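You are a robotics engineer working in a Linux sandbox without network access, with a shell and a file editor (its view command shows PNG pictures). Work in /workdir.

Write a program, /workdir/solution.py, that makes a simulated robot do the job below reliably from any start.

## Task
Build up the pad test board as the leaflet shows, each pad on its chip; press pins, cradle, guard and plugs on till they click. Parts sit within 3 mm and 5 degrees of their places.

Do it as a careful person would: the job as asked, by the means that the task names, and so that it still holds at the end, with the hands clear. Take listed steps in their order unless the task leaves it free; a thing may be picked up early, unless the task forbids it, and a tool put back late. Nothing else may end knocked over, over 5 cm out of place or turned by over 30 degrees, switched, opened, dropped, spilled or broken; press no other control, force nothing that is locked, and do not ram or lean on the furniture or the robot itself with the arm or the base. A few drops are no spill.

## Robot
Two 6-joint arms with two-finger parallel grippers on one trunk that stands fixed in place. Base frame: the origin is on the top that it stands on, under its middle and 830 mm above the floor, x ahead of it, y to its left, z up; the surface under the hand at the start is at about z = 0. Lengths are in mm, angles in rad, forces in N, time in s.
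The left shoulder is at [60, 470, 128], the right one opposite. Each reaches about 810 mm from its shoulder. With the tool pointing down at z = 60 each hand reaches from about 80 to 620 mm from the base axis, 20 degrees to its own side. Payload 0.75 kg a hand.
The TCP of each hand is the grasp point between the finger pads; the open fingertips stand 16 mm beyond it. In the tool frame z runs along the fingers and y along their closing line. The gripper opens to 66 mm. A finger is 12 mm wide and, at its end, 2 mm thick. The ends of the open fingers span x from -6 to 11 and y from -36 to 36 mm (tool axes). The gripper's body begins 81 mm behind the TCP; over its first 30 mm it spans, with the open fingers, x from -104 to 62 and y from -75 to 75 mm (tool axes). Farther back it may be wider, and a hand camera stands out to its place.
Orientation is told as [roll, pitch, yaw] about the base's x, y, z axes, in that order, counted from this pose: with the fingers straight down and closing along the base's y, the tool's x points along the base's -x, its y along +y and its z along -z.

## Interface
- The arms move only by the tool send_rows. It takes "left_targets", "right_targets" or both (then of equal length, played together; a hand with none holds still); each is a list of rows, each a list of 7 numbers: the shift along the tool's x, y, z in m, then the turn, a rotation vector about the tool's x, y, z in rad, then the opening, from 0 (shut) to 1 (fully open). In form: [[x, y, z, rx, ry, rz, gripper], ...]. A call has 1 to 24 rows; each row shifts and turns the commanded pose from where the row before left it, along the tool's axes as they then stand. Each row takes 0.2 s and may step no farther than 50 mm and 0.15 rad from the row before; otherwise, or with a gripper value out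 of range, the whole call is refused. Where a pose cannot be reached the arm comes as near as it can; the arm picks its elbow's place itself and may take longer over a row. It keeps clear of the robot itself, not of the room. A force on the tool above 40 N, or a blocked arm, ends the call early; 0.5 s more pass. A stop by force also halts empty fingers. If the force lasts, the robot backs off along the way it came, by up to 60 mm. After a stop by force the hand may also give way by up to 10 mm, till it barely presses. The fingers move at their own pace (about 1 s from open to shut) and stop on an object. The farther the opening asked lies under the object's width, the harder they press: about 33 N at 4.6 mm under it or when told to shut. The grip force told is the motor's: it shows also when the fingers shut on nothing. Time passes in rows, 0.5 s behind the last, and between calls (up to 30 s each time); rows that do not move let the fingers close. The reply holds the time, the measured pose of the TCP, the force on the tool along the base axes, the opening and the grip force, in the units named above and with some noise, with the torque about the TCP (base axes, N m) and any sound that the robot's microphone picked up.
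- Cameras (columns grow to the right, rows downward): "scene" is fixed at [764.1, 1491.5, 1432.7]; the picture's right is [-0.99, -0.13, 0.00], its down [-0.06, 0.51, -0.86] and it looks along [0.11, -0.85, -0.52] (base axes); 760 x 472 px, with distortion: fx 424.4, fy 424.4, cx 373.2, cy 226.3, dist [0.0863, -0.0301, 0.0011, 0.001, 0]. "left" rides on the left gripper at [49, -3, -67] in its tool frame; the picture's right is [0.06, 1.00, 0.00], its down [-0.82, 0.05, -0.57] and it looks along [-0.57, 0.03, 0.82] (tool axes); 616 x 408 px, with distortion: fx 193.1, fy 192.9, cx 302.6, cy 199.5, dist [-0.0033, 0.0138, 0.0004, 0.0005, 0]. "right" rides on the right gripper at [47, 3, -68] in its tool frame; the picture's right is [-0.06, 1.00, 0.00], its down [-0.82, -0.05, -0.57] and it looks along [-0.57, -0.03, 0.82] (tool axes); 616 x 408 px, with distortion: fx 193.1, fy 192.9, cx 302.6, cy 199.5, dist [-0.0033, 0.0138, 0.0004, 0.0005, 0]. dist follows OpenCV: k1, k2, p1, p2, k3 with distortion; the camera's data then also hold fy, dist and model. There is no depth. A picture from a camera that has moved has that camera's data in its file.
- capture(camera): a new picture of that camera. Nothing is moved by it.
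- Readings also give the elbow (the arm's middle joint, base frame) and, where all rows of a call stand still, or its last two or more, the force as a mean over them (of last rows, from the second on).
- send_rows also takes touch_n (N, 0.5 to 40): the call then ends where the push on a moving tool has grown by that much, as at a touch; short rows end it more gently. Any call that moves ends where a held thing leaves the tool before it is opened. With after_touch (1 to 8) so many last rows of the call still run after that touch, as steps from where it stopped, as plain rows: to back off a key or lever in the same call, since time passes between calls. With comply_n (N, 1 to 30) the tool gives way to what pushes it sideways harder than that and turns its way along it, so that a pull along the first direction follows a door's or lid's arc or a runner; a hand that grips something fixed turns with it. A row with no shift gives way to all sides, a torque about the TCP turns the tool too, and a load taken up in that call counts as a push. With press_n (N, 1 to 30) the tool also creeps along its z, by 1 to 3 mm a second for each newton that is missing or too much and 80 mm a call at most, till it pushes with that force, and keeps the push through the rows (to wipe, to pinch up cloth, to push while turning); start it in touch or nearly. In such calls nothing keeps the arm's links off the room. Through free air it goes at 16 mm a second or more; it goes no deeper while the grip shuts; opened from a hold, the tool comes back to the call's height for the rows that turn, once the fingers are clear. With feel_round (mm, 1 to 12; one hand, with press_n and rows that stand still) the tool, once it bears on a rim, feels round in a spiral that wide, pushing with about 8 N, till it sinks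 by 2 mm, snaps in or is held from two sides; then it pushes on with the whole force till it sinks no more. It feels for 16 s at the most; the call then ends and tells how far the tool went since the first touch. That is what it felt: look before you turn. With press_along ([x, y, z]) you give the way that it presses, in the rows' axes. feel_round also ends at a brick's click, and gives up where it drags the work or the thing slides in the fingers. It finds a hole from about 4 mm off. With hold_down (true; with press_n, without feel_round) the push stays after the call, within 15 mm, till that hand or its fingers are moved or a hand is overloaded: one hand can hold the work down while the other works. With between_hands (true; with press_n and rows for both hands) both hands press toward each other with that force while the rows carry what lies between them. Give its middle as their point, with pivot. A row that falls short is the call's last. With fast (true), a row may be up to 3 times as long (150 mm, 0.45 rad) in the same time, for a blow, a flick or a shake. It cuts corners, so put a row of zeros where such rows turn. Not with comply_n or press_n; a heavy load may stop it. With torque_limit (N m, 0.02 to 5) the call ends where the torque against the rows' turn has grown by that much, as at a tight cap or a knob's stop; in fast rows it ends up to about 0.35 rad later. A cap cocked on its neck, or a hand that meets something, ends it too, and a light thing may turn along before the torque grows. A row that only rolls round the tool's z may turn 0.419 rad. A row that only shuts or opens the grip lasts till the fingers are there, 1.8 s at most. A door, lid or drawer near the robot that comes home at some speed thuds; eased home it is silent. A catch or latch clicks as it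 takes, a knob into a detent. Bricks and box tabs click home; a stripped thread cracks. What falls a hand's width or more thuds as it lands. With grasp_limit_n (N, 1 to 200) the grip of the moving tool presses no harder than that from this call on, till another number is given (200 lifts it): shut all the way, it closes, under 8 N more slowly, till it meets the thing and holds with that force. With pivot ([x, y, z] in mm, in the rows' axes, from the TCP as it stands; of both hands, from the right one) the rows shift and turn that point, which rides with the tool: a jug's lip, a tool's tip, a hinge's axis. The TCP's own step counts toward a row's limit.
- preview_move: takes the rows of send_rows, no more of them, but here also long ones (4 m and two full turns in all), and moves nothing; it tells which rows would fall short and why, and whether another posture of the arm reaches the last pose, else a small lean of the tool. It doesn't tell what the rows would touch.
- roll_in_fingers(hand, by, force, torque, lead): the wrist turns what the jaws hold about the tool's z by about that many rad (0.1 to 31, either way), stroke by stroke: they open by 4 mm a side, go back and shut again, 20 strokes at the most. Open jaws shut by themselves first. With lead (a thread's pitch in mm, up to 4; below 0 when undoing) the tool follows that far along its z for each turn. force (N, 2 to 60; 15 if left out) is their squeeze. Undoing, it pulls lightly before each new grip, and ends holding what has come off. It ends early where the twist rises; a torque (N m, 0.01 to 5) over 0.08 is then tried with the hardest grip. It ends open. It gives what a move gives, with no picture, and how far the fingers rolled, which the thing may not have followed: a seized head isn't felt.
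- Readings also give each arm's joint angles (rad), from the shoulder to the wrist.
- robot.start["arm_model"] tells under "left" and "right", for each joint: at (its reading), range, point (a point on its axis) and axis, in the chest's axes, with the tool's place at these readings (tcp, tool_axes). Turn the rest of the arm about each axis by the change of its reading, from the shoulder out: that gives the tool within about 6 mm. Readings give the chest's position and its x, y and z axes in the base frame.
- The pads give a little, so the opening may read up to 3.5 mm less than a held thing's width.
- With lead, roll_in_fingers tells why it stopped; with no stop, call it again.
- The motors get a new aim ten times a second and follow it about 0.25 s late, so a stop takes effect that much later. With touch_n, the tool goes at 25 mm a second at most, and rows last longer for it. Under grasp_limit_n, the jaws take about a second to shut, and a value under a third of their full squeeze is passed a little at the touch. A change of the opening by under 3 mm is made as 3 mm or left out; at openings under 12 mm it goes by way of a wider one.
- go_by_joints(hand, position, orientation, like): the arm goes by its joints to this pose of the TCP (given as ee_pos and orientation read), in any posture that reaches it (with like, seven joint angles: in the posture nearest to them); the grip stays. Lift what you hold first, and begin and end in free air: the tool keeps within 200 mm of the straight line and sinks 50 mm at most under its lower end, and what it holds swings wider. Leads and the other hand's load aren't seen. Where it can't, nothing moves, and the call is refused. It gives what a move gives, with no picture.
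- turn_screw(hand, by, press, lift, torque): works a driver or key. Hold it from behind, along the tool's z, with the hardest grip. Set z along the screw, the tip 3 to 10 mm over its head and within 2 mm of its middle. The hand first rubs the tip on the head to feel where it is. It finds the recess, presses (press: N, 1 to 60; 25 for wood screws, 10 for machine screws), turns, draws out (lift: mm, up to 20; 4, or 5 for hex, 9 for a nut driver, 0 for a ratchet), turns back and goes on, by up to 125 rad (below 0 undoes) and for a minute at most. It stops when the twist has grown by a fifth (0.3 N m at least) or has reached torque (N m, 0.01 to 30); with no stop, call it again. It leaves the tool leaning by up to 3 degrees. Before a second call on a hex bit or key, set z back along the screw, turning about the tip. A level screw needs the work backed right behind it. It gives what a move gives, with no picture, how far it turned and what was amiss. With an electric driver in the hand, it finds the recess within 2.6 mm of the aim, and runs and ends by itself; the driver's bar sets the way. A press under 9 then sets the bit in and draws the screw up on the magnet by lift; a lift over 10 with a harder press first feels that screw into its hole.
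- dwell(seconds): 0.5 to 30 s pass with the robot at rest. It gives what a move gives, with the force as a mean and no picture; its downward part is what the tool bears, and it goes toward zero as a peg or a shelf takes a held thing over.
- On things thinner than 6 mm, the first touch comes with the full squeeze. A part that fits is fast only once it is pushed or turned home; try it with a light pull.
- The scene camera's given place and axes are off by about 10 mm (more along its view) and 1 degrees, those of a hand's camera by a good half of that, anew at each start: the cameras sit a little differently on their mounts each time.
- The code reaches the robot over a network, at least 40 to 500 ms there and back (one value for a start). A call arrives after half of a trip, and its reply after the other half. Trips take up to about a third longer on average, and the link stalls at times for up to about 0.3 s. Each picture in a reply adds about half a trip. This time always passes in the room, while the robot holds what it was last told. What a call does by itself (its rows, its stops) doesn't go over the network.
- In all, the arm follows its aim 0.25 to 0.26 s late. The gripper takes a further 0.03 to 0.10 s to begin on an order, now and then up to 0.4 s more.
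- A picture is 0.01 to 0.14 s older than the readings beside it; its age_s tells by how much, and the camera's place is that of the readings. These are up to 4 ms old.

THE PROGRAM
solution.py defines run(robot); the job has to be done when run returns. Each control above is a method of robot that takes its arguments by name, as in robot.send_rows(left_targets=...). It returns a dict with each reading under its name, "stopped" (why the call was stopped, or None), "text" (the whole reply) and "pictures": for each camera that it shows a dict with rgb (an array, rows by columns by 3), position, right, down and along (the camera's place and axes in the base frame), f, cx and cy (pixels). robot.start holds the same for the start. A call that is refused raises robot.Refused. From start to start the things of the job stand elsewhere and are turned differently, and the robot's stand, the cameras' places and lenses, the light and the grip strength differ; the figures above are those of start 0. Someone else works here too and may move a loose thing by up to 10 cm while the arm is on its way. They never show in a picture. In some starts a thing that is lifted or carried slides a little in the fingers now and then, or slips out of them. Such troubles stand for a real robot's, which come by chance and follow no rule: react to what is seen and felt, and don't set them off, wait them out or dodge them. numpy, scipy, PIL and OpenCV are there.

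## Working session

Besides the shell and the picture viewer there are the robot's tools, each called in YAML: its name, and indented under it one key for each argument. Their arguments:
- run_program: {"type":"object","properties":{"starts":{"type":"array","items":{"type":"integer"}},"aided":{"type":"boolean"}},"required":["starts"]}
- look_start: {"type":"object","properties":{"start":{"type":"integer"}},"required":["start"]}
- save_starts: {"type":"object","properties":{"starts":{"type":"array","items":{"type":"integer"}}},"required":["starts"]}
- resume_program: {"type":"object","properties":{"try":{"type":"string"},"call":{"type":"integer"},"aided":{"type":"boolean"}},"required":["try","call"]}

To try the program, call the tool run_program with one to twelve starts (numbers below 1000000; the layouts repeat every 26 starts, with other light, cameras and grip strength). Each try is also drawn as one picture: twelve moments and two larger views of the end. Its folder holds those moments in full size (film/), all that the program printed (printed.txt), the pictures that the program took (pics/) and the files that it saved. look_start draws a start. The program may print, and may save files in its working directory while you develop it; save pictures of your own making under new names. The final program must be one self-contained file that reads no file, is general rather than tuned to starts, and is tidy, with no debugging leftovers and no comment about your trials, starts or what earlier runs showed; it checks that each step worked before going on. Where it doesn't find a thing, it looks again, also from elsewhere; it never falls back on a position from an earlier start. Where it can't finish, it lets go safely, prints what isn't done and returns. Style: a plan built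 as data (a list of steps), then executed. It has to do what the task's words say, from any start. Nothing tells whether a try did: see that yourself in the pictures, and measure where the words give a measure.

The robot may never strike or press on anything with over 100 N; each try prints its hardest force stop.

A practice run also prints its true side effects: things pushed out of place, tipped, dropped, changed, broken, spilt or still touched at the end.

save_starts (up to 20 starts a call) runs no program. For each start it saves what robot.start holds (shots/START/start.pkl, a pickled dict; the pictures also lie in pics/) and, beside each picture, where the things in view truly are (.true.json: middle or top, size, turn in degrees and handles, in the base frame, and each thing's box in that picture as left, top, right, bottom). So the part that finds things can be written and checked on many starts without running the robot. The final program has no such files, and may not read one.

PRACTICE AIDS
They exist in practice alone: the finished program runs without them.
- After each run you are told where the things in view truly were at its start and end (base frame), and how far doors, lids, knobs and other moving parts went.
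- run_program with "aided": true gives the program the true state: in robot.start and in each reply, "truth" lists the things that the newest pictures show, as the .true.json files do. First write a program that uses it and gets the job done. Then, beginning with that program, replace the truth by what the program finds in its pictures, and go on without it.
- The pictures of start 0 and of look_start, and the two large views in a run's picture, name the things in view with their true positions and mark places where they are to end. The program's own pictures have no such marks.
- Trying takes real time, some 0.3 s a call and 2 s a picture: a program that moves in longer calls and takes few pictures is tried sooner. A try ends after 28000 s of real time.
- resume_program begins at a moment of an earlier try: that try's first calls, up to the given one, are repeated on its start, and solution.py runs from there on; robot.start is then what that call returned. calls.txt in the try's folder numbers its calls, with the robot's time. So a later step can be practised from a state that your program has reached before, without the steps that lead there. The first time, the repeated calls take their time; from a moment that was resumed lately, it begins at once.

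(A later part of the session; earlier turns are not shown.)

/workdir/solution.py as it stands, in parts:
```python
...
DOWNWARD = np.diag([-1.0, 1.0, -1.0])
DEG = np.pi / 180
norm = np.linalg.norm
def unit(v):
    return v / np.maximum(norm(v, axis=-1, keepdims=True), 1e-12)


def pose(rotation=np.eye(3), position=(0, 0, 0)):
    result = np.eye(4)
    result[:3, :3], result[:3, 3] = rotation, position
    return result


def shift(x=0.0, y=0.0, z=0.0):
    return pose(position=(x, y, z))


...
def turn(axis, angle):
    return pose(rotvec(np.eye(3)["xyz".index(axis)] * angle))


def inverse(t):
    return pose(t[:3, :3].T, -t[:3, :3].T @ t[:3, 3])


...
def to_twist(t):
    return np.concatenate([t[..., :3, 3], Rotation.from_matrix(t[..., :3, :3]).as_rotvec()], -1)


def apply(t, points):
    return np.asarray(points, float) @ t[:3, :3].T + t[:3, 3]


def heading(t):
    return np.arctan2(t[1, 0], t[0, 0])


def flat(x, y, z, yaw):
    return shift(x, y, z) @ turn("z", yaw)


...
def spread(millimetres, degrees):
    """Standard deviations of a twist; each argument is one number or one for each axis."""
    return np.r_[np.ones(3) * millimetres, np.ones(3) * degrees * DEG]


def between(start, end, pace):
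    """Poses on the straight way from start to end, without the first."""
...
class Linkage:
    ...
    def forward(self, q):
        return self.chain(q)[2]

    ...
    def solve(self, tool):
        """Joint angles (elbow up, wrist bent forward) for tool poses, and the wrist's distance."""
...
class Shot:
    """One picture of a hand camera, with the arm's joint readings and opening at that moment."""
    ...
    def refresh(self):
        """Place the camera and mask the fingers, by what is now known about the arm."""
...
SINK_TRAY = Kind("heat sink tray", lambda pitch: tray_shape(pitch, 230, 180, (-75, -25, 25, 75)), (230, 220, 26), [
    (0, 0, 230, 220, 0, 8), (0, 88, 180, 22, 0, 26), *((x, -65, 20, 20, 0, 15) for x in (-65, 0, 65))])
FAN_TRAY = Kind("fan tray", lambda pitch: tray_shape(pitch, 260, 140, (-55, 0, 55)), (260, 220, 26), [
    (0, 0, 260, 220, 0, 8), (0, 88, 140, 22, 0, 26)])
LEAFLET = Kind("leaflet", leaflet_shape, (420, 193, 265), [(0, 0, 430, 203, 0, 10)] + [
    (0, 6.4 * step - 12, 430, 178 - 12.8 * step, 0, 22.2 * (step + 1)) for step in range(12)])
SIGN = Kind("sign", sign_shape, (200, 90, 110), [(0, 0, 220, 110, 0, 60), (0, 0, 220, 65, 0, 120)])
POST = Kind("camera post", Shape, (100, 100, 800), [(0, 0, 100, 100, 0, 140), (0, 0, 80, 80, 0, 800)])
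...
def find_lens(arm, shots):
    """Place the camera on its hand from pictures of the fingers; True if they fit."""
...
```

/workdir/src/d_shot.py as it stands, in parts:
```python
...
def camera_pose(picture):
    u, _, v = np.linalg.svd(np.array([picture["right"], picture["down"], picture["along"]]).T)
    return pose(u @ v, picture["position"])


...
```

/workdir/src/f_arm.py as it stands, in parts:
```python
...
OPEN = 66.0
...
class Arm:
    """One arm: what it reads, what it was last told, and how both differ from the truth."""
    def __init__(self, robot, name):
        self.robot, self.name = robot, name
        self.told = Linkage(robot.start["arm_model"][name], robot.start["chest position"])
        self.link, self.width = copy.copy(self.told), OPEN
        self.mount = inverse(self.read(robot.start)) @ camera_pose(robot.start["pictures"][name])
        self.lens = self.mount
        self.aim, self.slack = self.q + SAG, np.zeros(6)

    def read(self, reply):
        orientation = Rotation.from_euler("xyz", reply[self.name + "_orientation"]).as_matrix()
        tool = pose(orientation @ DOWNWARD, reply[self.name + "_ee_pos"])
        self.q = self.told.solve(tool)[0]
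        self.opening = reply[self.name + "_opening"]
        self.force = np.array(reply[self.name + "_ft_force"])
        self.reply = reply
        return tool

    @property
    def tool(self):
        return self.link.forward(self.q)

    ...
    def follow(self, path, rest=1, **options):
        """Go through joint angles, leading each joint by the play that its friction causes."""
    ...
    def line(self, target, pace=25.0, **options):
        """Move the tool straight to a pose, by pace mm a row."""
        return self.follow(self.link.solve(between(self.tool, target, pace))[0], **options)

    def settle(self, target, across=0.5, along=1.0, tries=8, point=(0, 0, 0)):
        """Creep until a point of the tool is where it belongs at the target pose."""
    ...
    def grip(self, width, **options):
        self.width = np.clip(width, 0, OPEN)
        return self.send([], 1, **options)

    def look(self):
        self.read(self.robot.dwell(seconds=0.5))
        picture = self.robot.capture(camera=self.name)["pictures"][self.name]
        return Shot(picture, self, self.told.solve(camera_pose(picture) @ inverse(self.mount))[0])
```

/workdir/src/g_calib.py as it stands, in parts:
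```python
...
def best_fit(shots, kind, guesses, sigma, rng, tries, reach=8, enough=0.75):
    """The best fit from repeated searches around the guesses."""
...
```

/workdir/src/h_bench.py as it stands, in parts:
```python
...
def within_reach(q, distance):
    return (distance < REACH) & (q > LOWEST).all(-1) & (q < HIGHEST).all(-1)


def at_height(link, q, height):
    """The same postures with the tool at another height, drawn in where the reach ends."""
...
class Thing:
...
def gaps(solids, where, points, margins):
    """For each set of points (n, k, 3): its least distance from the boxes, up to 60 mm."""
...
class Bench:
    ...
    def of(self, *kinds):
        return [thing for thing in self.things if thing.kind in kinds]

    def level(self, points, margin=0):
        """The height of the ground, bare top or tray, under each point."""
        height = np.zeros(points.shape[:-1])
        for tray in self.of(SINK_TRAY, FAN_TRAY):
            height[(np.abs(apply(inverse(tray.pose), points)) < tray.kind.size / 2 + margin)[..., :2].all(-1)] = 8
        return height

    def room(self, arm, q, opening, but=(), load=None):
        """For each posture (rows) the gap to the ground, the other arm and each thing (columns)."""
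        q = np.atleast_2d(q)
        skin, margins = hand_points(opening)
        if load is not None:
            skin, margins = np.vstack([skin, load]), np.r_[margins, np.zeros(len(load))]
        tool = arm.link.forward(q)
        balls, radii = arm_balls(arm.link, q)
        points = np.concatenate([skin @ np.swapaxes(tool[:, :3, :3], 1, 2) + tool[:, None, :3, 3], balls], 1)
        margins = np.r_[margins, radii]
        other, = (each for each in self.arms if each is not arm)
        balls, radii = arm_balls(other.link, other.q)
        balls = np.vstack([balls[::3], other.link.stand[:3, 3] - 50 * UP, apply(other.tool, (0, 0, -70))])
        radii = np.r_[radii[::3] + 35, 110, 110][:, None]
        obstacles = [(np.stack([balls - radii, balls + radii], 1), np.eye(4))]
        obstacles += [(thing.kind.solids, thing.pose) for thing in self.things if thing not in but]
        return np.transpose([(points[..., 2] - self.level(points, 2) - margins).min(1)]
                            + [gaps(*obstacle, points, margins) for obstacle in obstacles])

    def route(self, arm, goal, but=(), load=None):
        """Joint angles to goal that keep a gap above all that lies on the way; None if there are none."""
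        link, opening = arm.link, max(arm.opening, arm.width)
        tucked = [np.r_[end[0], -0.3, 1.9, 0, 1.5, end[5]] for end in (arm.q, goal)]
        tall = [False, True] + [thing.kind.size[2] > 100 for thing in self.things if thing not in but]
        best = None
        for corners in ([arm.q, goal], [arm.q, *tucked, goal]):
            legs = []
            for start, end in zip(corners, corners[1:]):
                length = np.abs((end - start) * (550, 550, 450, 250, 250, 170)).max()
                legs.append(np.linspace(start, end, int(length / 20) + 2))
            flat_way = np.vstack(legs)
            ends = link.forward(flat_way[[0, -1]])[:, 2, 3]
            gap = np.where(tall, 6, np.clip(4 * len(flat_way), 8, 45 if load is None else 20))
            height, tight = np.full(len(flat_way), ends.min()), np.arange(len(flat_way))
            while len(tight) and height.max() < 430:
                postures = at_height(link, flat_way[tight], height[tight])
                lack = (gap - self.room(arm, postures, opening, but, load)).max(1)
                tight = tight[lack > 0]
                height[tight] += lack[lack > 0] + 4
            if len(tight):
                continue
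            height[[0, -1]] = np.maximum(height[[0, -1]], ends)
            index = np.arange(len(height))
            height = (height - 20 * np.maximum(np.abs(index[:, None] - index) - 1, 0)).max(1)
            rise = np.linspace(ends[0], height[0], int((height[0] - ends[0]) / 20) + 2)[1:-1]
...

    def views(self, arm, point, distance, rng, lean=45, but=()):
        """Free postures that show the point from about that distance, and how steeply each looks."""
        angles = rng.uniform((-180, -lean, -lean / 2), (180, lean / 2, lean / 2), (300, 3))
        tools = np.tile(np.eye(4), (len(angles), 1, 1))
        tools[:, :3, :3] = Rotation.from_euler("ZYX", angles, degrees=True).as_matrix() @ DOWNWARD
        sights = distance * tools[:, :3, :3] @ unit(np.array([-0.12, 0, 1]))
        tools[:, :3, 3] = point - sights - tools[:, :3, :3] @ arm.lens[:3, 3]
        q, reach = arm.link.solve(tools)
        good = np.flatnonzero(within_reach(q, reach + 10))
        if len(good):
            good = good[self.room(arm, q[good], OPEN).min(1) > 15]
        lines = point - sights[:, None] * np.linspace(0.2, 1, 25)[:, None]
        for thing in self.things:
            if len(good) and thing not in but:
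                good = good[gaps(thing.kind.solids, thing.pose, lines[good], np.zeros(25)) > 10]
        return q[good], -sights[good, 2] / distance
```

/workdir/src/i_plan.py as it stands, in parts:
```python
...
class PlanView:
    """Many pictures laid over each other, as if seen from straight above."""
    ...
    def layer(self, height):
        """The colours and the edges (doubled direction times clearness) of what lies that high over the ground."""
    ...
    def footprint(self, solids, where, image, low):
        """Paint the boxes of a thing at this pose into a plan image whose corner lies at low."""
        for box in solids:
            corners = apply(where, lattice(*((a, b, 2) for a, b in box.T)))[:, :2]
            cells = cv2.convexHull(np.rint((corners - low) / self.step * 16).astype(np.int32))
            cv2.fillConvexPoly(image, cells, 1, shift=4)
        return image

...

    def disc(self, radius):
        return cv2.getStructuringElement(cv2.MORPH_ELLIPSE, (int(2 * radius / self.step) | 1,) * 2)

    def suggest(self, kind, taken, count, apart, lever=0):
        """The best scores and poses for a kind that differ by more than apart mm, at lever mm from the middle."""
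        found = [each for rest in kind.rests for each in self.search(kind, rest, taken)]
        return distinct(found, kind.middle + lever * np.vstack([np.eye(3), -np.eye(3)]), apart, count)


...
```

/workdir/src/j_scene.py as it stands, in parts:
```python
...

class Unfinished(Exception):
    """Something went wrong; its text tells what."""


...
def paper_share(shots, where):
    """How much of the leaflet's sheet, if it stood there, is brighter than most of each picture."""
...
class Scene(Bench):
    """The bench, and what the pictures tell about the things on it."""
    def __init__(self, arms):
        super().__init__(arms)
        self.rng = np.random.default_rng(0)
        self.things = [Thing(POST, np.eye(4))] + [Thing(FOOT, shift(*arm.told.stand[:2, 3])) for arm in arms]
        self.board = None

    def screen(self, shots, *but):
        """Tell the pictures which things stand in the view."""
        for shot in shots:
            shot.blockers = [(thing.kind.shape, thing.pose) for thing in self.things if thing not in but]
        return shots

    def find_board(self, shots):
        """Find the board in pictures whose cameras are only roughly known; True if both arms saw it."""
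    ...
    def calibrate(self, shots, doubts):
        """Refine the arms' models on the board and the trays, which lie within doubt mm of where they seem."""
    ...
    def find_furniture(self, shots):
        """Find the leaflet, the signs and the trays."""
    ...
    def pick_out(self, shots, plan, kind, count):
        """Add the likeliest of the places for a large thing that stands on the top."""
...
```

View /workdir/v/a.png

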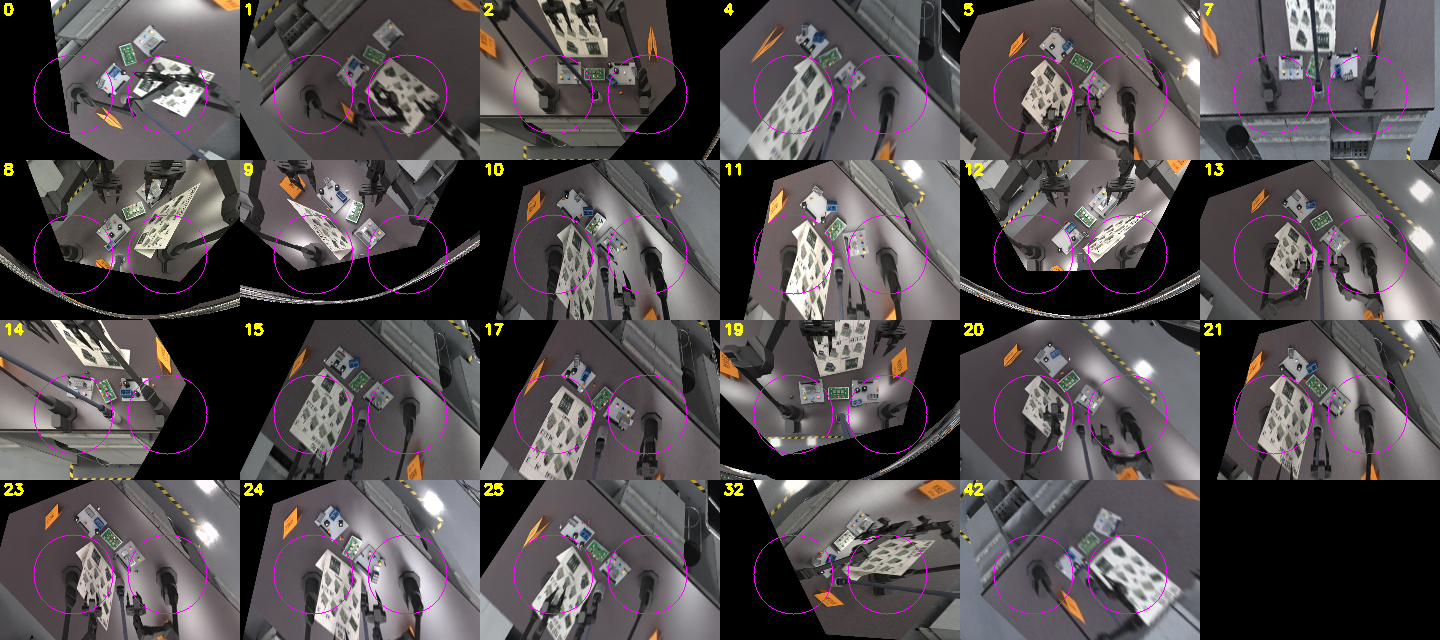

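```bash
cd /workdir && cat > src/l_moves.py <<'E'


# ---------------------------------------------------------------- moving and looking

# Where a hand overlooks the bench: azimuth toward the middle, distance from the shoulder, height, lean and roll.
LOOKOUTS = [(-5, 300, 320, 5, 20), (40, 270, 330, 0, -30), (90, 250, 330, 0, -20), (72, 440, 310, 5, 30),
            (58, 500, 310, 20, -10), (40, 440, 310, 5, -40), (35, 570, 310, 35, 0), (18, 480, 310, 15, 40),
            (10, 570, 310, 35, -10), (-5, 450, 310, 10, -30)]
OUTER_LOOKOUTS = [(-5, 450, 310, 10, -30), (-40, 430, 320, 10, 0), (-65, 330, 340, 0, 30), (-95, 330, 340, 0, 0)]


def lookout(arm, azimuth, distance, height, lean, roll):
    side = arm.link.side
    above = shift(*arm.told.stand[:2, 3]) @ turn("z", side * azimuth * DEG) @ shift(distance, 0, height)
    return arm.link.solve(above @ turn("y", -lean * DEG) @ turn("z", side * roll * DEG) @ pose(DOWNWARD))[0]


def sweep(arm, q):
    """Swing to a posture at its height, above everything on the bench."""
    way = np.linspace(arm.q, q, int(np.abs(q - arm.q).max() / 0.1) + 3)[1:]
    if not arm.follow(at_height(arm.link, way, arm.link.forward(q)[2, 3])):
        raise Setback(f"the {arm.name} arm met something")


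def go(scene, arm, q, but=()):
    """Take an arm, with what it holds, to a posture along a free way."""
    way = scene.route(arm, q, but)
    if way is None:
        raise Setback(f"the {arm.name} arm has no free way")
    if not arm.follow(way):
        raise Setback(f"the {arm.name} arm was stopped: {arm.reply['stopped']}")


def park(scene, arm):
    home = lookout(arm, *LOOKOUTS[0])
    if np.abs(arm.q - home).max() > 0.15:
        go(scene, arm, home)


def make_way(scene, arm):
    park(scene, scene.other(arm))


def look_at(scene, arm, point, distance, but=(), anyhow=False):
    """A picture of a point, from steeply above and near to where the arm is unless anyhow is set."""
    for extra, lean in ((0, 30), (0, 50), (60, 60), (140, 65)):
        q, steepness = scene.views(arm, point, distance + extra, scene.rng, lean + 20 * anyhow, but)
        for k in np.argsort(0.1 * np.abs(q - arm.q).max(1) - steepness if not anyhow else 0 * steepness)[:3]:
            if scene.route(arm, q[k]) is not None:
                go(scene, arm, q[k])
                return [arm.look()]
    return []


def look_aside(scene, arm, by=45):
    """A picture from beside the place where the arm is."""
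    for step in ((0, by, 0), (0, -by, 0), (by, 0, -10), (-by, 0, -10), (0, by, -30), (0, -by, -30)):
        q, reach = arm.link.solve(arm.tool @ shift(*step))
        if within_reach(q, reach) and np.abs(q - arm.q).max() < 0.6 and scene.room(arm, q, arm.opening).min() > 8:
            arm.follow([q])
            return [arm.look()]
    return []
E
cat > src/m_survey.py <<'E'


# ---------------------------------------------------------------- getting the bearings

def overlook(scene):
    """Pictures of the whole bench from both hands, whose cameras are placed on the way."""
    for arm in scene.arms:
        arm.follow(np.linspace(arm.q, at_height(arm.link, arm.q, max(320, arm.tool[2, 3])), 6)[1:], 0)
    for arm in scene.arms:
        sweep(arm, lookout(arm, *LOOKOUTS[0]))
    shots = []
    for arm in scene.arms:
        placed = False
        for place in LOOKOUTS:
            sweep(arm, lookout(arm, *place))
            shots.append(arm.look())
            if not placed:
                arm.grip(20)
                placed = find_lens(arm, [shots[-1], arm.look()])
                arm.grip(OPEN)
        sweep(arm, lookout(arm, *LOOKOUTS[0]))
        if not placed:
            raise Setback(f"the {arm.name} camera doesn't show the fingers")
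    for shot in shots:
        shot.refresh()
    return shots


def get_bearings(scene):
    """Find the board, the trays and the leaflet, and learn how each arm differs from its readings."""
    scene.overview += overlook(scene)
    scene.find_board(scene.overview)
    if not scene.board:
        raise Setback("the board isn't to be seen")
    scene.calibrate(scene.overview, (8,))
    scene.find_furniture(scene.overview)
    for arm in scene.arms:
        for distance in np.linspace(340, 230, 8):
            scene.overview += look_at(scene, arm, scene.board.centre, distance, [scene.board], anyhow=True)
        park(scene, arm)
    scene.find_board(scene.overview)
    scene.calibrate(scene.overview, (8, 3))
    scene.find_furniture(scene.overview)
    for kind in (SINK_TRAY, FAN_TRAY, LEAFLET):
        if not scene.of(kind):
            raise Setback(f"the {kind.name} isn't to be seen")


# ---------------------------------------------------------------- the leaflet

LEAFLET_HOLD = shift(0, 57, 264) @ turn("x", -30.3 * DEG) @ shift(z=-12) @ turn("z", np.pi / 2) @ pose(DOWNWARD)
LEAFLET_LIFT = 55


def find_leaflet(scene, arm):
    """Look at the leaflet from above and note where it stands; False if it isn't near where it was."""
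    leaflet, = scene.of(LEAFLET)
    shots = []
    for x in (-170, 170, 0):
        shots += look_at(scene, arm, apply(leaflet.pose, (x, 20, 200)), 260, [leaflet])
    scene.screen(shots, leaflet)
    fit = best_fit(shots, LEAFLET, [leaflet.pose], spread((25, 25, 0.01), (0.01, 0.01, 6)), scene.rng, 8, 40, 0.5)
    note("leaflet", fit.score, fit.count, to_twist(inverse(leaflet.pose) @ fit.pose) / spread(1, 1))  #D
    found = fit.score > 0.25 and paper_share(shots, fit.pose) > 0.6
    if found:
        leaflet.pose = flat(*fit.pose[:2, 3], 0, heading(fit.pose))
    return found


def leaflet_way(scene, arm, goal):
    """The least gap, and the leaflet's poses, on its best way round the arm's turret to goal."""
    leaflet, = scene.of(LEAFLET)
    axis = shift(*arm.link.stand[:2, 3])
    start, end = (inverse(axis) @ shift(z=LEAFLET_LIFT) @ where for where in (leaflet.pose, goal))
    swing = np.diff([np.arctan2(where[1, 3], where[0, 3]) for where in (start, end)])[0]
    ways = []
    for inward in (0, 15, 30, 45, -15):
        drawn = shift(*-inward * unit(start[:2, 3])) @ start
        round_ = [turn("z", angle) @ drawn for angle in np.linspace(0, swing, int(abs(swing) / 0.05) + 2)]
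        way = axis @ np.vstack([between(start, drawn, 12), round_, between(round_[-1], end, 12)])
        skin = LEAFLET.skin @ np.swapaxes(way[:, :3, :3], 1, 2) + way[:, None, :3, 3]
        gap = min(gaps(thing.kind.solids, thing.pose, skin, np.zeros(skin.shape[1]))[2:-2].min()
                  for thing in scene.of(POST, SIGN))
        ways.append((min(gap, norm(skin[..., :2] - axis[:2, 3], axis=2).min() - 70, 25), way))
    return max(ways, key=lambda pair: pair[0])


def carry_leaflet(scene, arm, goal):
    """Take the leaflet by its top edge and stand it at goal."""
    leaflet, = scene.of(LEAFLET)
    make_way(scene, arm)
    for _ in range(5):
        if not find_leaflet(scene, arm):
            scene.things.remove(leaflet)
            shots = [shot for place in OUTER_LOOKOUTS + LOOKOUTS[:6] for shot in [look_from(arm, place)]]
            scene.pick_out(shots, PlanView(shots, (-500, -1000), (700, 1000), 5, scene), LEAFLET, 14)
            leaflet, = scene.of(LEAFLET) or [leaflet]
            scene.things = [thing for thing in scene.things if thing is not leaflet] + [leaflet]
            continue
        miss = to_twist(inverse(goal) @ leaflet.pose)
        if norm(miss[:3]) < 22 and norm(miss[3:]) < 8 * DEG:
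            return park(scene, arm)
        gap, way = leaflet_way(scene, arm, goal)
        hold = min((LEAFLET_HOLD, LEAFLET_HOLD @ turn("z", np.pi)),
                   key=lambda each: abs(arm.link.solve(leaflet.pose @ each)[0][5]))
        note("way", gap, arm.link.solve(leaflet.pose @ hold)[0])  #D
        arm.grip(OPEN)
        go(scene, arm, arm.link.solve(leaflet.pose @ hold @ shift(z=-75))[0])
        arm.line(leaflet.pose @ hold, 12)
        arm.settle(leaflet.pose @ hold, 2, 3, 3)
        arm.grip(0)
        note("gripped", arm.opening, arm.force)  #D
        if (arm.line(way[0] @ hold, 8) and arm.follow(arm.link.solve(way @ hold)[0])
                and arm.settle(way[-1] @ hold, 3, 4, 3) is not None and arm.line(goal @ hold, 6)):
            leaflet.pose = goal
        else:
            leaflet.pose = flat(*(arm.tool @ inverse(hold))[:2, 3], 0, heading(arm.tool @ inverse(hold)))
            arm.line(leaflet.pose @ hold, 6)
        note("set", arm.opening, arm.force, arm.tool[:3, 3] - (goal @ hold)[:3, 3])  #D
        arm.grip(OPEN)
        arm.line(arm.tool @ shift(z=-75), 15)
    raise Setback("the leaflet doesn't stand where it should")


def look_from(arm, place):
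    arm.follow(np.linspace(arm.q, at_height(arm.link, arm.q, max(310, arm.tool[2, 3])), 6)[1:], 0)
    sweep(arm, lookout(arm, *place))
    return arm.look()


def set_leaflet_aside(scene):
    """If the leaflet stands between an arm and the parts, stand it on the bare top beside that arm."""
    leaflet, = scene.of(LEAFLET)
    home = leaflet.pose if scene.leaflet_home is None else scene.leaflet_home
    arm = scene.nearest_arm(home[:3, 3])
    axis = shift(*arm.link.stand[:2, 3])
    if norm(home[:2, 3] - axis[:2, 3]) > 400:
        return
    make_way(scene, arm)
    shots = [look_from(arm, place) for place in OUTER_LOOKOUTS]
    plan = PlanView(shots, axis[:2, 3] - 750, axis[:2, 3] + 750, 5, scene)
    scene.things += [Thing(SIGN, where) for score, where in plan.suggest(SIGN, scene.of(SIGN), 1, 0) if score > 0.25]
    for swing in (125, 135, 115, 145, 105):
        goal = axis @ turn("z", -arm.link.side * swing * DEG) @ inverse(axis) @ home
        note("aside", swing, plan.clutter(LEAFLET, goal), leaflet_way(scene, arm, goal)[0])  #D
        if plan.clutter(LEAFLET, goal) < 0.03 and leaflet_way(scene, arm, goal)[0] > 0:
            scene.leaflet_home = home
            return carry_leaflet(scene, arm, goal)
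    park(scene, arm)


def put_leaflet_back(scene):
    if scene.leaflet_home is not None:
        carry_leaflet(scene, scene.nearest_arm(scene.leaflet_home[:3, 3]), scene.leaflet_home)
        scene.leaflet_home = None
E
python - <<'E'
import re
def sub(f,a,b,n=1):
    s=open(f).read(); assert a in s,(f,a); open(f,'w').write(s.replace(a,b) if n==0 else s.replace(a,b,n))
sub('src/j_scene.py','class Unfinished(Exception):\n    """Something went wrong; its text tells what."""','class Setback(Exception):\n    """Something went wrong; its text tells what."""')
sub('src/j_scene.py','        self.board = None\n','        self.board, self.leaflet_home, self.overview = None, None, []\n')
sub('src/h_bench.py','    def level(self, points','''    def other(self, arm):
        return self.arms[arm is self.arms[0]]

    def nearest_arm(self, point):
        return min(self.arms, key=lambda arm: norm(arm.link.stand[:3, 3] - point))

    def level(self, points''')
sub('src/h_bench.py','def room(self, arm, q, opening, but=(), load=None):','def room(self, arm, q, opening, but=()):')
sub('src/h_bench.py','''        if load is not None:
            skin, margins = np.vstack([skin, load]), np.r_[margins, np.zeros(len(load))]
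''','''        if arm.load:
            load = apply(arm.load.pose, arm.load.kind.skin)
            skin, margins = np.vstack([skin, load]), np.r_[margins, np.zeros(len(load))]
''')
sub('src/h_bench.py','        other, = (each for each in self.arms if each is not arm)\n','        other = self.other(arm)\n')
sub('src/h_bench.py','but=(), load=None):','but=()):',0)
sub('src/h_bench.py','but, load)','but)',0)
sub('src/h_bench.py','45 if load is None else 20','20 if arm.load else 45')
sub('src/h_bench.py','opening = arm.link, max(arm.opening, arm.width)','opening = arm.link, max(arm.opening, arm.width)')
sub('src/f_arm.py','''        self.link, self.width = copy.copy(self.told), OPEN
''','''        self.link, self.width, self.load, self.clicks = copy.copy(self.told), OPEN, None, 0
''')
sub('src/f_arm.py','''        self.reply = reply
''','''        self.reply = reply
        self.clicks += "snap" in reply["text"] or "click" in reply["text"]
        heard(self, reply)  #D
''')
sub('src/i_plan.py','    def disc(self, radius):','''    def clutter(self, kind, where):
        """The share of clear edges on the ground that a thing at this pose would cover."""
        edges = norm(self.layer(0)[1], axis=2)
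        under = self.footprint(kind.solids, where, 0 * edges, self.low) > 0
        return np.mean(edges[under] > 0.3) if under.any() else 1.0

    def disc(self, radius):''')
E
cat > src/z_plan.py <<'E'


# ---------------------------------------------------------------- the plan

Step = namedtuple("Step", "what action details", defaults=[()])
PLAN = [
    Step("find the board, the trays and the leaflet", get_bearings),
    Step("make room for the arms", set_leaflet_aside),
    Step("put the leaflet back", put_leaflet_back),
]
ATTEMPTS = 3


def carry_out(scene, step):
    """Try a step until it has worked; False if it never did."""
    for _ in range(ATTEMPTS):
        try:
            step.action(scene, *step.details)
            return True
        except Setback as setback:
            print(f"{step.what}: {setback}")
    return False


def run(robot):
    scene = Scene([Arm(robot, name) for name in ("left", "right")])
    for step in PLAN:
        if not carry_out(scene, step):
            return
E
cat > x/dbg0.py <<'E'
import pickle,time,sys,os,traceback
import numpy as np
np.set_printoptions(linewidth=200,suppress=True,precision=2)
class DBG: calls=0; now=0; truth={}; last=None; scene=None; views=[]
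def _f(v):
    if isinstance(v,(float,np.floating)): return f'{v:.2f}'
    if isinstance(v,np.ndarray): return '['+' '.join(f'{x:.2f}'.rstrip('0').rstrip('.') if abs(x)<10 else f'{x:.0f}' for x in v.ravel())+']'
    return str(v)
def note(*a): print(f'  #{DBG.calls}',*map(_f,a),flush=True)
def heard(arm,reply):
    for l in reply['text'].split('\n'):
        if l.startswith('heard') or 'out of reach' in l: note('TEXT',arm.name,l[:120])
    if reply.get('stopped'): note('STOPPED',arm.name,str(reply['stopped'])[:140],arm.force)
E
cat > x/dbg1.py <<'E'


class Spy:
    def __init__(s,robot): s.__dict__['r']=robot
    def __getattr__(s,k):
        f=getattr(s.r,k)
        if k in('start','Refused'): return f
        def g(**a):
            r=f(**a); DBG.calls+=1; DBG.last=r; DBG.now=r.get('time',DBG.now); return r
        return g
def _shot_state(s):
    d=dict(s.__dict__); d['rgb']=cv2.imencode('.png',d['rgb'])[1]; d.pop('smooth'); d['free']=np.packbits(d['free'],1); d['blockers']=[]; return d
def _shot_load(s,d):
    s.__dict__.update(d); s.rgb=cv2.imdecode(d['rgb'],1); s.free=np.unpackbits(d['free'],1).astype(bool); s.smooth=cv2.GaussianBlur(s.rgb.astype(np.float32),(0,0),.6)
Shot.__getstate__=_shot_state; Shot.__setstate__=_shot_load
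_G=globals()
class _P(pickle.Pickler):
    def persistent_id(s,o):
        if isinstance(o,Spy): return 'robot'
        if isinstance(o,Kind):
            for k,v in _G.items():
                if v is o: return k
        if isinstance(o,type) and _G.get(o.__name__) is o and o.__module__==Arm.__module__: return o.__name__
class _U(pickle.Unpickler):
    robot=None
    def persistent_load(s,k): return _U.robot if k=='robot' else _G[k]
def dump(obj,path):
    with open(path,'wb') as f: _P(f,2).dump(obj)
def undump(path): return _U(open(path,'rb')).load()
def snapshot(scene,tag):
    o=scene.overview; scene.overview=[]
    for a in scene.arms: a.reply={k:v for k,v in a.reply.items() if k!='pictures'}
    dump((scene,DBG.calls),f'state_{tag}.pkl'); scene.overview=o
_carry_out=carry_out
def carry_out(scene,step):
    DBG.scene=scene; k=[i for i,s in enumerate(PLAN) if s is step]
    if k: snapshot(scene,k[0])
    t=time.time(); print(f'== {k} {step.what} call {DBG.calls} t={DBG.now:.0f}',flush=True); ok=_carry_out(scene,step); note('ok' if ok else 'FAILED',f'{time.time()-t:.0f}s'); return ok
_run=run
def run(robot):
    spy=_U.robot=Spy(robot)
    try:
        if RESUME:
            scene,DBG.calls=undump(f'/workdir/runs/{RESUME[0]}/state_{RESUME[1]}.pkl')
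            for s in PLAN[RESUME[1]:RESUME[2]]:
                if not carry_out(scene,s): break
        else: _run(spy)
    except Exception: print(traceback.format_exc()[-900:])
    finally:
        if DBG.scene: snapshot(DBG.scene,'end')
        if DBG.views: dump(DBG.views,'views.pkl')
    if QUIET: print('\n'*2100)
E
cat > build.sh <<'E'
#!/bin/sh
# build.sh            : final solution.py (lines marked #D stripped)
# build.sh d [run step [last]] : debug build, optionally resuming from runs/<run>/state_<step>.pkl
cd /workdir
if [ "$1" = d ]; then
  R=None; [ -n "$2" ] && R="('$2',$3,${4:-99})"
  { cat x/dbg0.py; echo "RESUME=$R; QUIET=${QUIET:-1}"; cat src/*.py x/dbg1.py $EXTRA; } > solution.py
else
  cat src/*.py | grep -v '#D$' > solution.py
fi
python -c "import ast;ast.parse(open('/workdir/solution.py').read())"
E
sed -i "s#^_src=.*#_src=open('/workdir/x/dbg0.py').read()+'RESUME=None;QUIET=0\\\\n'+''.join(open(f).read() for f in sorted(glob.glob('/workdir/src/*.py')))+open('/workdir/x/dbg1.py').read()#" devlib.py
head -3 devlib.py; ./build.sh d; python -c "from devlib import *; print(LEAFLET_HOLD, LEAFLET.skin.shape, LEAFLET.skin[:,2].max())"
```

```text
import glob,os
_src=open('/workdir/x/dbg0.py').read()+'RESUME=None;QUIET=0\n'+''.join(open(f).read() for f in sorted(glob.glob('/workdir/src/*.py')))+open('/workdir/x/dbg1.py').read()
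exec(compile(_src,'SRC','exec'))
[[ -0.    -1.     0.     0.  ]
 [ -0.86   0.    -0.5   50.95]
 [  0.5   -0.    -0.86 253.64]
 [  0.     0.     0.     1.  ]] (9042, 3) 177.6
```

run_program:
  starts: [0,10,9]
  aided: true

```text
start 0: the program ran to its end; ended at 300 s after 151 calls; force stops 0; side effects: none; picture: runs/021_start0/film.png
truly, at the start (base frame, mm): pad test board middle [446.0, -15.0, 22.0], turned 18.0 degrees; gap pad middle [619.0, -188.0, 19.0], turned 135.0 degrees; gap pad middle [573.0, -142.0, 18.0], turned 135.0 degrees; gap pad middle [665.0, -233.0, 20.0], turned 135.0 degrees; heat sink middle [564.0, -242.0, 23.0], turned 135.0 degrees; cooling fan middle [269.0, 30.0, 18.0], turned 14.0 degrees; cooling fan middle [45.0, 150.0, 18.0], turned 79.0 degrees; push pin middle [702.0, -262.0, 14.0], turned -96.0 degrees; push pin middle [488.0, -246.0, 14.0], turned -108.0 degrees; push pin middle [427.0, -240.0, 14.0], turned -119.0 degrees; fan cradle middle [276.0, 121.0, 20.0], turned 139.0 degrees; fan guard middle [165.0, 245.0, 16.0], turned 159.0 degrees; sensor plug middle [346.0, 126.0, 14.0], turned -121.0 degrees; test board leaflet middle [199.0, -270.0, 133.0], turned 146.0 degrees; fan board middle [190.0, 122.0, 13.0], turned 139.0 degrees; heat sink board middle [573.0, -233.0, 13.0], turned 135.0 degrees
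truly, at the end (base frame, mm): pad test board middle [446.0, -15.0, 22.0], turned 18.0 degrees; gap pad middle [619.0, -188.0, 19.0], turned 135.0 degrees; gap pad middle [573.0, -142.0, 18.0], turned 135.0 degrees; gap pad middle [665.0, -233.0, 20.0], turned 135.0 degrees; heat sink middle [564.0, -242.0, 23.0], turned 135.0 degrees; cooling fan middle [269.0, 30.0, 18.0], turned 14.0 degrees; cooling fan middle [45.0, 150.0, 18.0], turned 79.0 degrees; push pin middle [563.0, -349.0, 32.0], turned 135.0 degrees; push pin middle [702.0, -262.0, 14.0], turned -96.0 degrees; push pin middle [488.0, -246.0, 14.0], turned -108.0 degrees; push pin middle [427.0, -240.0, 14.0], turned -119.0 degrees; fan cradle middle [276.0, 121.0, 20.0], turned 139.0 degrees; fan guard middle [165.0, 245.0, 16.0], turned 159.0 degrees; sensor plug middle [346.0, 126.0, 14.0], turned -121.0 degrees; test board leaflet middle [199.0, -270.0, 133.0], turned 146.0 degrees
truly, parts that move: seventh island drawer slides from 0 (shut) to 360 (open) mm: 0 at the start, 0 to 0 on the way, 0 at the end
== [0] find the board, the trays and the leaflet call 0 t=0
  #133 ok 171s
== [1] make room for the arms call 133 t=236
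  #149 aside 125 0.11 25
  #149 aside 135 0.11 25
  #149 aside 115 0.10 25
  #149 aside 145 0.10 25
  #149 aside 105 0.09 25
  #151 ok 25s
== [2] put the leaflet back call 151 t=300
  #151 ok 0s

start 10: the program ran to its end; ended at 330 s after 153 calls; force stops 0; side effects: none; picture: runs/021_start10/film.png
truly, at the start (base frame, mm): pad test board middle [400.0, 74.0, 22.0], turned 143.0 degrees; gap pad middle [243.0, -132.0, 19.0], turned 46.0 degrees; gap pad middle [288.0, -85.0, 18.0], turned 46.0 degrees; gap pad middle [198.0, -179.0, 20.0], turned 46.0 degrees; heat sink middle [187.0, -79.0, 23.0], turned 46.0 degrees; cooling fan middle [678.0, 358.0, 17.0], turned 171.0 degrees; cooling fan middle [436.0, 260.0, 18.0], turned 134.0 degrees; push pin middle [149.0, -214.0, 8.0], turned -168.0 degrees; push pin middle [8.0, -118.0, 6.0], turned 159.0 degrees; fan cradle middle [529.0, 151.0, 20.0], turned -86.0 degrees; fan guard middle [664.0, 232.0, 15.0], turned 132.0 degrees; sensor plug middle [470.0, 221.0, 14.0], turned -126.0 degrees; sensor plug middle [587.0, 444.0, 14.0], turned -84.0 degrees; sensor plug middle [627.0, 388.0, 14.0], turned 177.0 degrees; heat sink board middle [196.0, -87.0, 13.0], turned 46.0 degrees; test board leaflet middle [158.0, 253.0, 133.0], turned 39.0 degrees
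truly, at the end (base frame, mm): pad test board middle [400.0, 74.0, 22.0], turned 143.0 degrees; gap pad middle [243.0, -132.0, 19.0], turned 46.0 degrees; gap pad middle [288.0, -85.0, 18.0], turned 46.0 degrees; gap pad middle [198.0, -179.0, 20.0], turned 46.0 degrees; heat sink middle [187.0, -79.0, 23.0], turned 46.0 degrees; cooling fan middle [678.0, 358.0, 17.0], turned 171.0 degrees; cooling fan middle [436.0, 260.0, 18.0], turned 134.0 degrees; push pin middle [149.0, -214.0, 8.0], turned -168.0 degrees; push pin middle [8.0, -118.0, 6.0], turned 159.0 degrees; fan cradle middle [529.0, 151.0, 20.0], turned -86.0 degrees; fan guard middle [664.0, 232.0, 15.0], turned 132.0 degrees; sensor plug middle [470.0, 221.0, 14.0], turned -126.0 degrees; sensor plug middle [587.0, 444.0, 14.0], turned -84.0 degrees; sensor plug middle [627.0, 388.0, 14.0], turned 177.0 degrees; test board leaflet middle [158.0, 253.0, 133.0], turned 39.0 degrees; table sign middle [622.0, 651.0, 55.0], turned -41.0 degrees
== [0] find the board, the trays and the leaflet call 0 t=0
  #135 ok 172s
== [1] make room for the arms call 135 t=265
  #151 aside 125 0.30 19.06
  #151 aside 135 0.31 19.06
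  #151 aside 115 0.28 19.06
  #151 aside 145 0.30 19.06
  #151 aside 105 0.27 19.06
  #153 ok 24s
== [2] put the leaflet back call 153 t=330
  #153 ok 0s

start 9: the program ran to its end; ended at 329 s after 151 calls; force stops 0; side effects: none; picture: runs/021_start9/film.png
truly, at the start (base frame, mm): pad test board middle [472.0, 71.0, 22.0], turned -21.0 degrees; gap pad middle [308.0, -124.0, 19.0], turned 45.0 degrees; gap pad middle [354.0, -78.0, 18.0], turned 45.0 degrees; gap pad middle [262.0, -170.0, 20.0], turned 45.0 degrees; heat sink middle [253.0, -69.0, 23.0], turned 45.0 degrees; cooling fan middle [704.0, 245.0, 18.0], turned -1.0 degrees; cooling fan middle [665.0, 400.0, 18.0], turned -91.0 degrees; push pin middle [262.0, 92.0, 6.0], turned -145.0 degrees; push pin middle [265.0, 17.0, 14.0], turned 12.0 degrees; push pin middle [200.0, -161.0, 14.0], turned 14.0 degrees; push pin middle [301.0, 58.0, 9.0], turned 18.0 degrees; fan cradle middle [619.0, 202.0, 20.0], turned 45.0 degrees; fan guard middle [750.0, 335.0, 16.0], turned 28.0 degrees; sensor plug middle [597.0, 309.0, 14.0], turned -12.0 degrees; sensor plug middle [685.0, 148.0, 6.0], turned 19.0 degrees; sensor plug middle [506.0, 341.0, 6.0], turned 134.0 degrees
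truly, at the end (base frame, mm): pad test board middle [472.0, 71.0, 22.0], turned -21.0 degrees; gap pad middle [308.0, -124.0, 19.0], turned 45.0 degrees; gap pad middle [354.0, -78.0, 18.0], turned 45.0 degrees; gap pad middle [262.0, -170.0, 20.0], turned 45.0 degrees; heat sink middle [253.0, -69.0, 23.0], turned 45.0 degrees; cooling fan middle [704.0, 245.0, 18.0], turned -1.0 degrees; cooling fan middle [665.0, 400.0, 18.0], turned -91.0 degrees; push pin middle [262.0, 92.0, 6.0], turned -145.0 degrees; push pin middle [265.0, 17.0, 14.0], turned 12.0 degrees; push pin middle [200.0, -161.0, 14.0], turned 14.0 degrees; push pin middle [301.0, 58.0, 9.0], turned 18.0 degrees; fan cradle middle [619.0, 202.0, 20.0], turned 45.0 degrees; fan guard middle [750.0, 335.0, 16.0], turned 28.0 degrees; sensor plug middle [597.0, 309.0, 14.0], turned -12.0 degrees; sensor plug middle [685.0, 148.0, 6.0], turned 19.0 degrees; sensor plug middle [506.0, 341.0, 6.0], turned 134.0 degrees
== [0] find the board, the trays and the leaflet call 0 t=0
  #133 ok 174s
== [1] make room for the arms call 133 t=263
  #149 aside 125 0.24 25
  #149 aside 135 0.22 25
  #149 aside 115 0.24 25
  #149 aside 145 0.18 25
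  #149 aside 105 0.25 25
  #151 ok 25s
== [2] put the leaflet back call 151 t=329
  #151 ok 0s
```

```bash
cd /workdir && ls runs/021_start10/pics | tail -4; cat runs/021_start10/pics/$(ls runs/021_start10/pics | grep json | tail -1); cat >> devlib.py <<'E'
import json
def state(run,tag='end'): return undump(f'/workdir/runs/{run}/state_{tag}.pkl')[0]
def run_pics(run): return sorted(glob.glob(f'/workdir/runs/{run}/pics/*_[lr]*.png'),key=lambda f:int(os.path.basename(f).split('_')[0]))
def pic_shot(sc,f,opening=66):
    p=json.load(open(f[:-3]+'json')); p['rgb']=cv2.imread(f)[...,::-1]; a=sc.arms['right' in os.path.basename(f)]; a.opening=opening
    return Shot(p,a,a.told.solve(camera_pose(p)@inverse(a.mount))[0])
E
cat > t.py <<'E'
from devlib import *
ims=[]
for r in('021_start0','021_start10','021_start9'):
    sc=state(r); S=[pic_shot(sc,f) for f in run_pics(r)[-4:]]; c=S[0].arm.link.stand[:2,3]
    plan=PlanView(S,c-750,c+750,5,sc); col,e=plan.layer(0); e=norm(cv2.blur(e,(5,5)),axis=2)
    ims.append(np.vstack([np.uint8(255*(col/255)**.6),np.uint8(np.dstack([e>.3,e>.2,e>.12])*255)]))
cv2.imwrite('v/a.png',np.hstack(ims)[...,::-1])
E
python t.py
```

```text
178_left.json
178_left.png
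182_left.json
182_left.png
{"position": [33.9, 755.8, 401.3], "right": [-0.9867, -0.1618, -0.0127], "down": [-0.1382, 0.7963, 0.5889], "along": [-0.0852, 0.5828, -0.8081], "f": 193.1, "cx": 302.6, "cy": 199.5, "fy": 192.9, "dist": [-0.0033, 0.0138, 0.0004, 0.0005, 0], "model": "radial", "age_s": 0.048}
```

View /workdir/v/a.png

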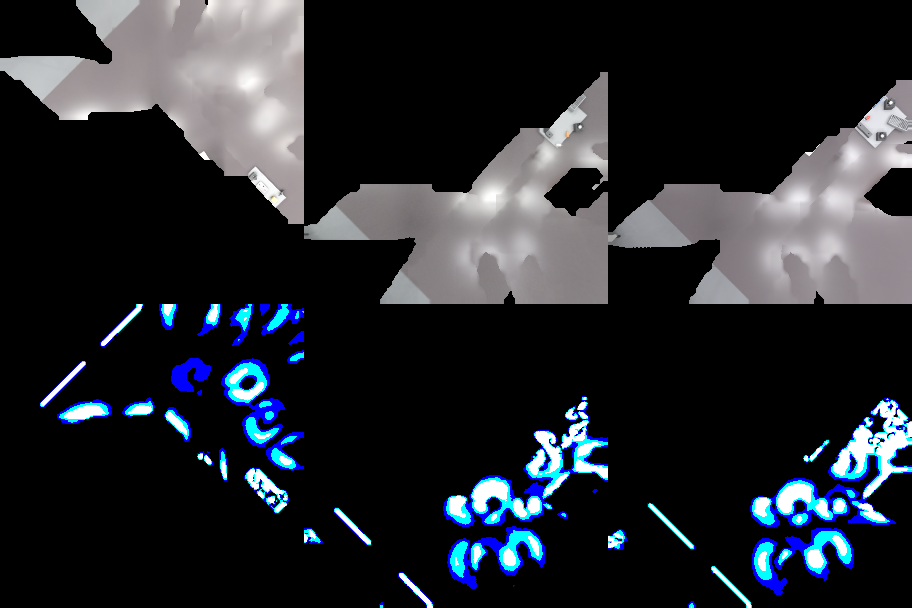

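```bash
cd /workdir && python - <<'E'
exec(open('/workdir/x/sub.py').read()) if False else None
open('x/sub.py','w').write('''def sub(f,a,b,n=1):
    f=f if '/' in f else __import__('glob').glob(f'/workdir/src/{f}*.py')[0]
    s=open(f).read(); assert a in s,(f,a); open(f,'w').write(s.replace(a,b) if n==0 else s.replace(a,b,n))
''')
exec(open('x/sub.py').read())
sub('i_plan','''        """The share of clear edges on the ground that a thing at this pose would cover."""
        edges = norm(self.layer(0)[1], axis=2)
        under = self.footprint(kind.solids, where, 0 * edges, self.low) > 0
        return np.mean(edges[under] > 0.3) if under.any() else 1.0
''','''        """The share of sharp edges on the ground that a thing at this pose would cover; glare has none."""
        edges = norm(self.layer(0)[1], axis=2)
        sharp = cv2.morphologyEx(edges, cv2.MORPH_TOPHAT, np.ones((5, 5))) > 0.35
        under = self.footprint(kind.solids, where, 0 * edges, self.low) > 0
        return np.mean(sharp[under]) if under.any() else 1.0
''')
sub('m_survey','goal) < 0.03','goal) < 0.015')
E
cat > t.py <<'E'
from devlib import *
for r in('021_start0','021_start10','021_start9'):
    sc=state(r); S=[pic_shot(sc,f) for f in run_pics(r)[-4:]]; c=S[0].arm.link.stand[:2,3]; ax=shift(*c)
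    plan=PlanView(S,c-750,c+750,5,sc); L=sc.of(LEAFLET)[0]; sd=S[0].arm.link.side
    print([round(plan.clutter(LEAFLET,ax@turn('z',-sd*s*DEG)@inverse(ax)@L.pose),3).item() for s in range(25,190,10)], plan.clutter(LEAFLET,flat(-380,c[1]-sd*400,0,0)))
E
python t.py; ./build.sh d; grep -n "call 133\|^13[2-4] " runs/021_start0/calls.txt; head -3 runs/021_start0/calls.txt
```

```text
[0.015, 0.015, 0.015, 0.015, 0.015, 0.017, 0.016, 0.013, 0.006, 0.001, 0.001, 0.001, 0.001, 0.001, 0.001, 0.0, 0.0] 0.040930754135127555
[0.0, 0.0, 0.0, 0.0, 0.0, 0.0, 0.0, 0.001, 0.0, 0.0, 0.0, 0.0, 0.0, 0.0, 0.0, 0.0, 0.0] 0.04121110176619008
[0.018, 0.018, 0.018, 0.019, 0.019, 0.019, 0.017, 0.012, 0.008, 0.0, 0.0, 0.0, 0.0, 0.0, 0.0, 0.0, 0.0] 0.03924866834875245
132:132 233.2 s send_rows
133:133 236.3 s send_rows
134:134 266.6 s send_rows
1 1.8 s send_rows
2 3.3 s send_rows
3 6.9 s send_rows
```

```bash
cd /workdir && ./build.sh d 021_start10 1
```

```text
(no output)
```

resume_program:
  try: "runs/021_start10"
  call: 135
  aided: true

```text
start 10: the program ran to its end; ended at 684 s after 207 calls; force stops 3, the hardest at 49 N; side effects: none; picture: runs/022_start10/film.png
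truly, at the start (base frame, mm): pad test board middle [400.0, 74.0, 22.0], turned 143.0 degrees; gap pad middle [243.0, -132.0, 19.0], turned 46.0 degrees; gap pad middle [288.0, -85.0, 18.0], turned 46.0 degrees; gap pad middle [198.0, -179.0, 20.0], turned 46.0 degrees; heat sink middle [187.0, -79.0, 23.0], turned 46.0 degrees; cooling fan middle [678.0, 358.0, 17.0], turned 171.0 degrees; cooling fan middle [436.0, 260.0, 18.0], turned 134.0 degrees; push pin middle [149.0, -214.0, 8.0], turned -168.0 degrees; push pin middle [8.0, -118.0, 6.0], turned 159.0 degrees; fan cradle middle [529.0, 151.0, 20.0], turned -86.0 degrees; fan guard middle [664.0, 232.0, 15.0], turned 132.0 degrees; sensor plug middle [470.0, 221.0, 14.0], turned -126.0 degrees; sensor plug middle [587.0, 444.0, 14.0], turned -84.0 degrees; sensor plug middle [627.0, 388.0, 14.0], turned 177.0 degrees; heat sink board middle [196.0, -87.0, 13.0], turned 46.0 degrees; test board leaflet middle [158.0, 253.0, 133.0], turned 39.0 degrees
truly, at the end (base frame, mm): pad test board middle [400.0, 74.0, 22.0], turned 143.0 degrees; gap pad middle [243.0, -135.0, 19.0], turned 45.0 degrees; gap pad middle [289.0, -89.0, 18.0], turned 45.0 degrees; gap pad middle [197.0, -182.0, 20.0], turned 45.0 degrees; heat sink middle [188.0, -81.0, 23.0], turned 46.0 degrees; cooling fan middle [690.0, 361.0, 16.0], turned 175.0 degrees; cooling fan middle [453.0, 246.0, 18.0], turned 137.0 degrees; push pin middle [148.0, -215.0, 8.0], turned -172.0 degrees; push pin middle [8.0, -118.0, 6.0], turned 159.0 degrees; fan cradle middle [552.0, 143.0, 20.0], turned -82.0 degrees; fan guard middle [683.0, 232.0, 15.0], turned 135.0 degrees; sensor plug middle [489.0, 209.0, 15.0], turned -122.0 degrees;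 sensor plug middle [592.0, 439.0, 14.0], turned -77.0 degrees; sensor plug middle [635.0, 386.0, 15.0], turned -179.0 degrees
truly, parts that move: seventh island drawer slides from 0 (shut) to 360 (open) mm: 0 at the start, 0 to 0 on the way, 0 at the end
].min()
              ~~~~~~~~~~~~~~~~~~~~~~~~~~~~~~~~~~~~~~~~~~~~~~~~~~~~~~~~~~~~~~~~~~~~~~~~~~~~^^
    return umr_minimum(a, axis, None, out, keepdims, initial, where)
ValueError: zero-size array to reduction operation minimum which has no identity
```

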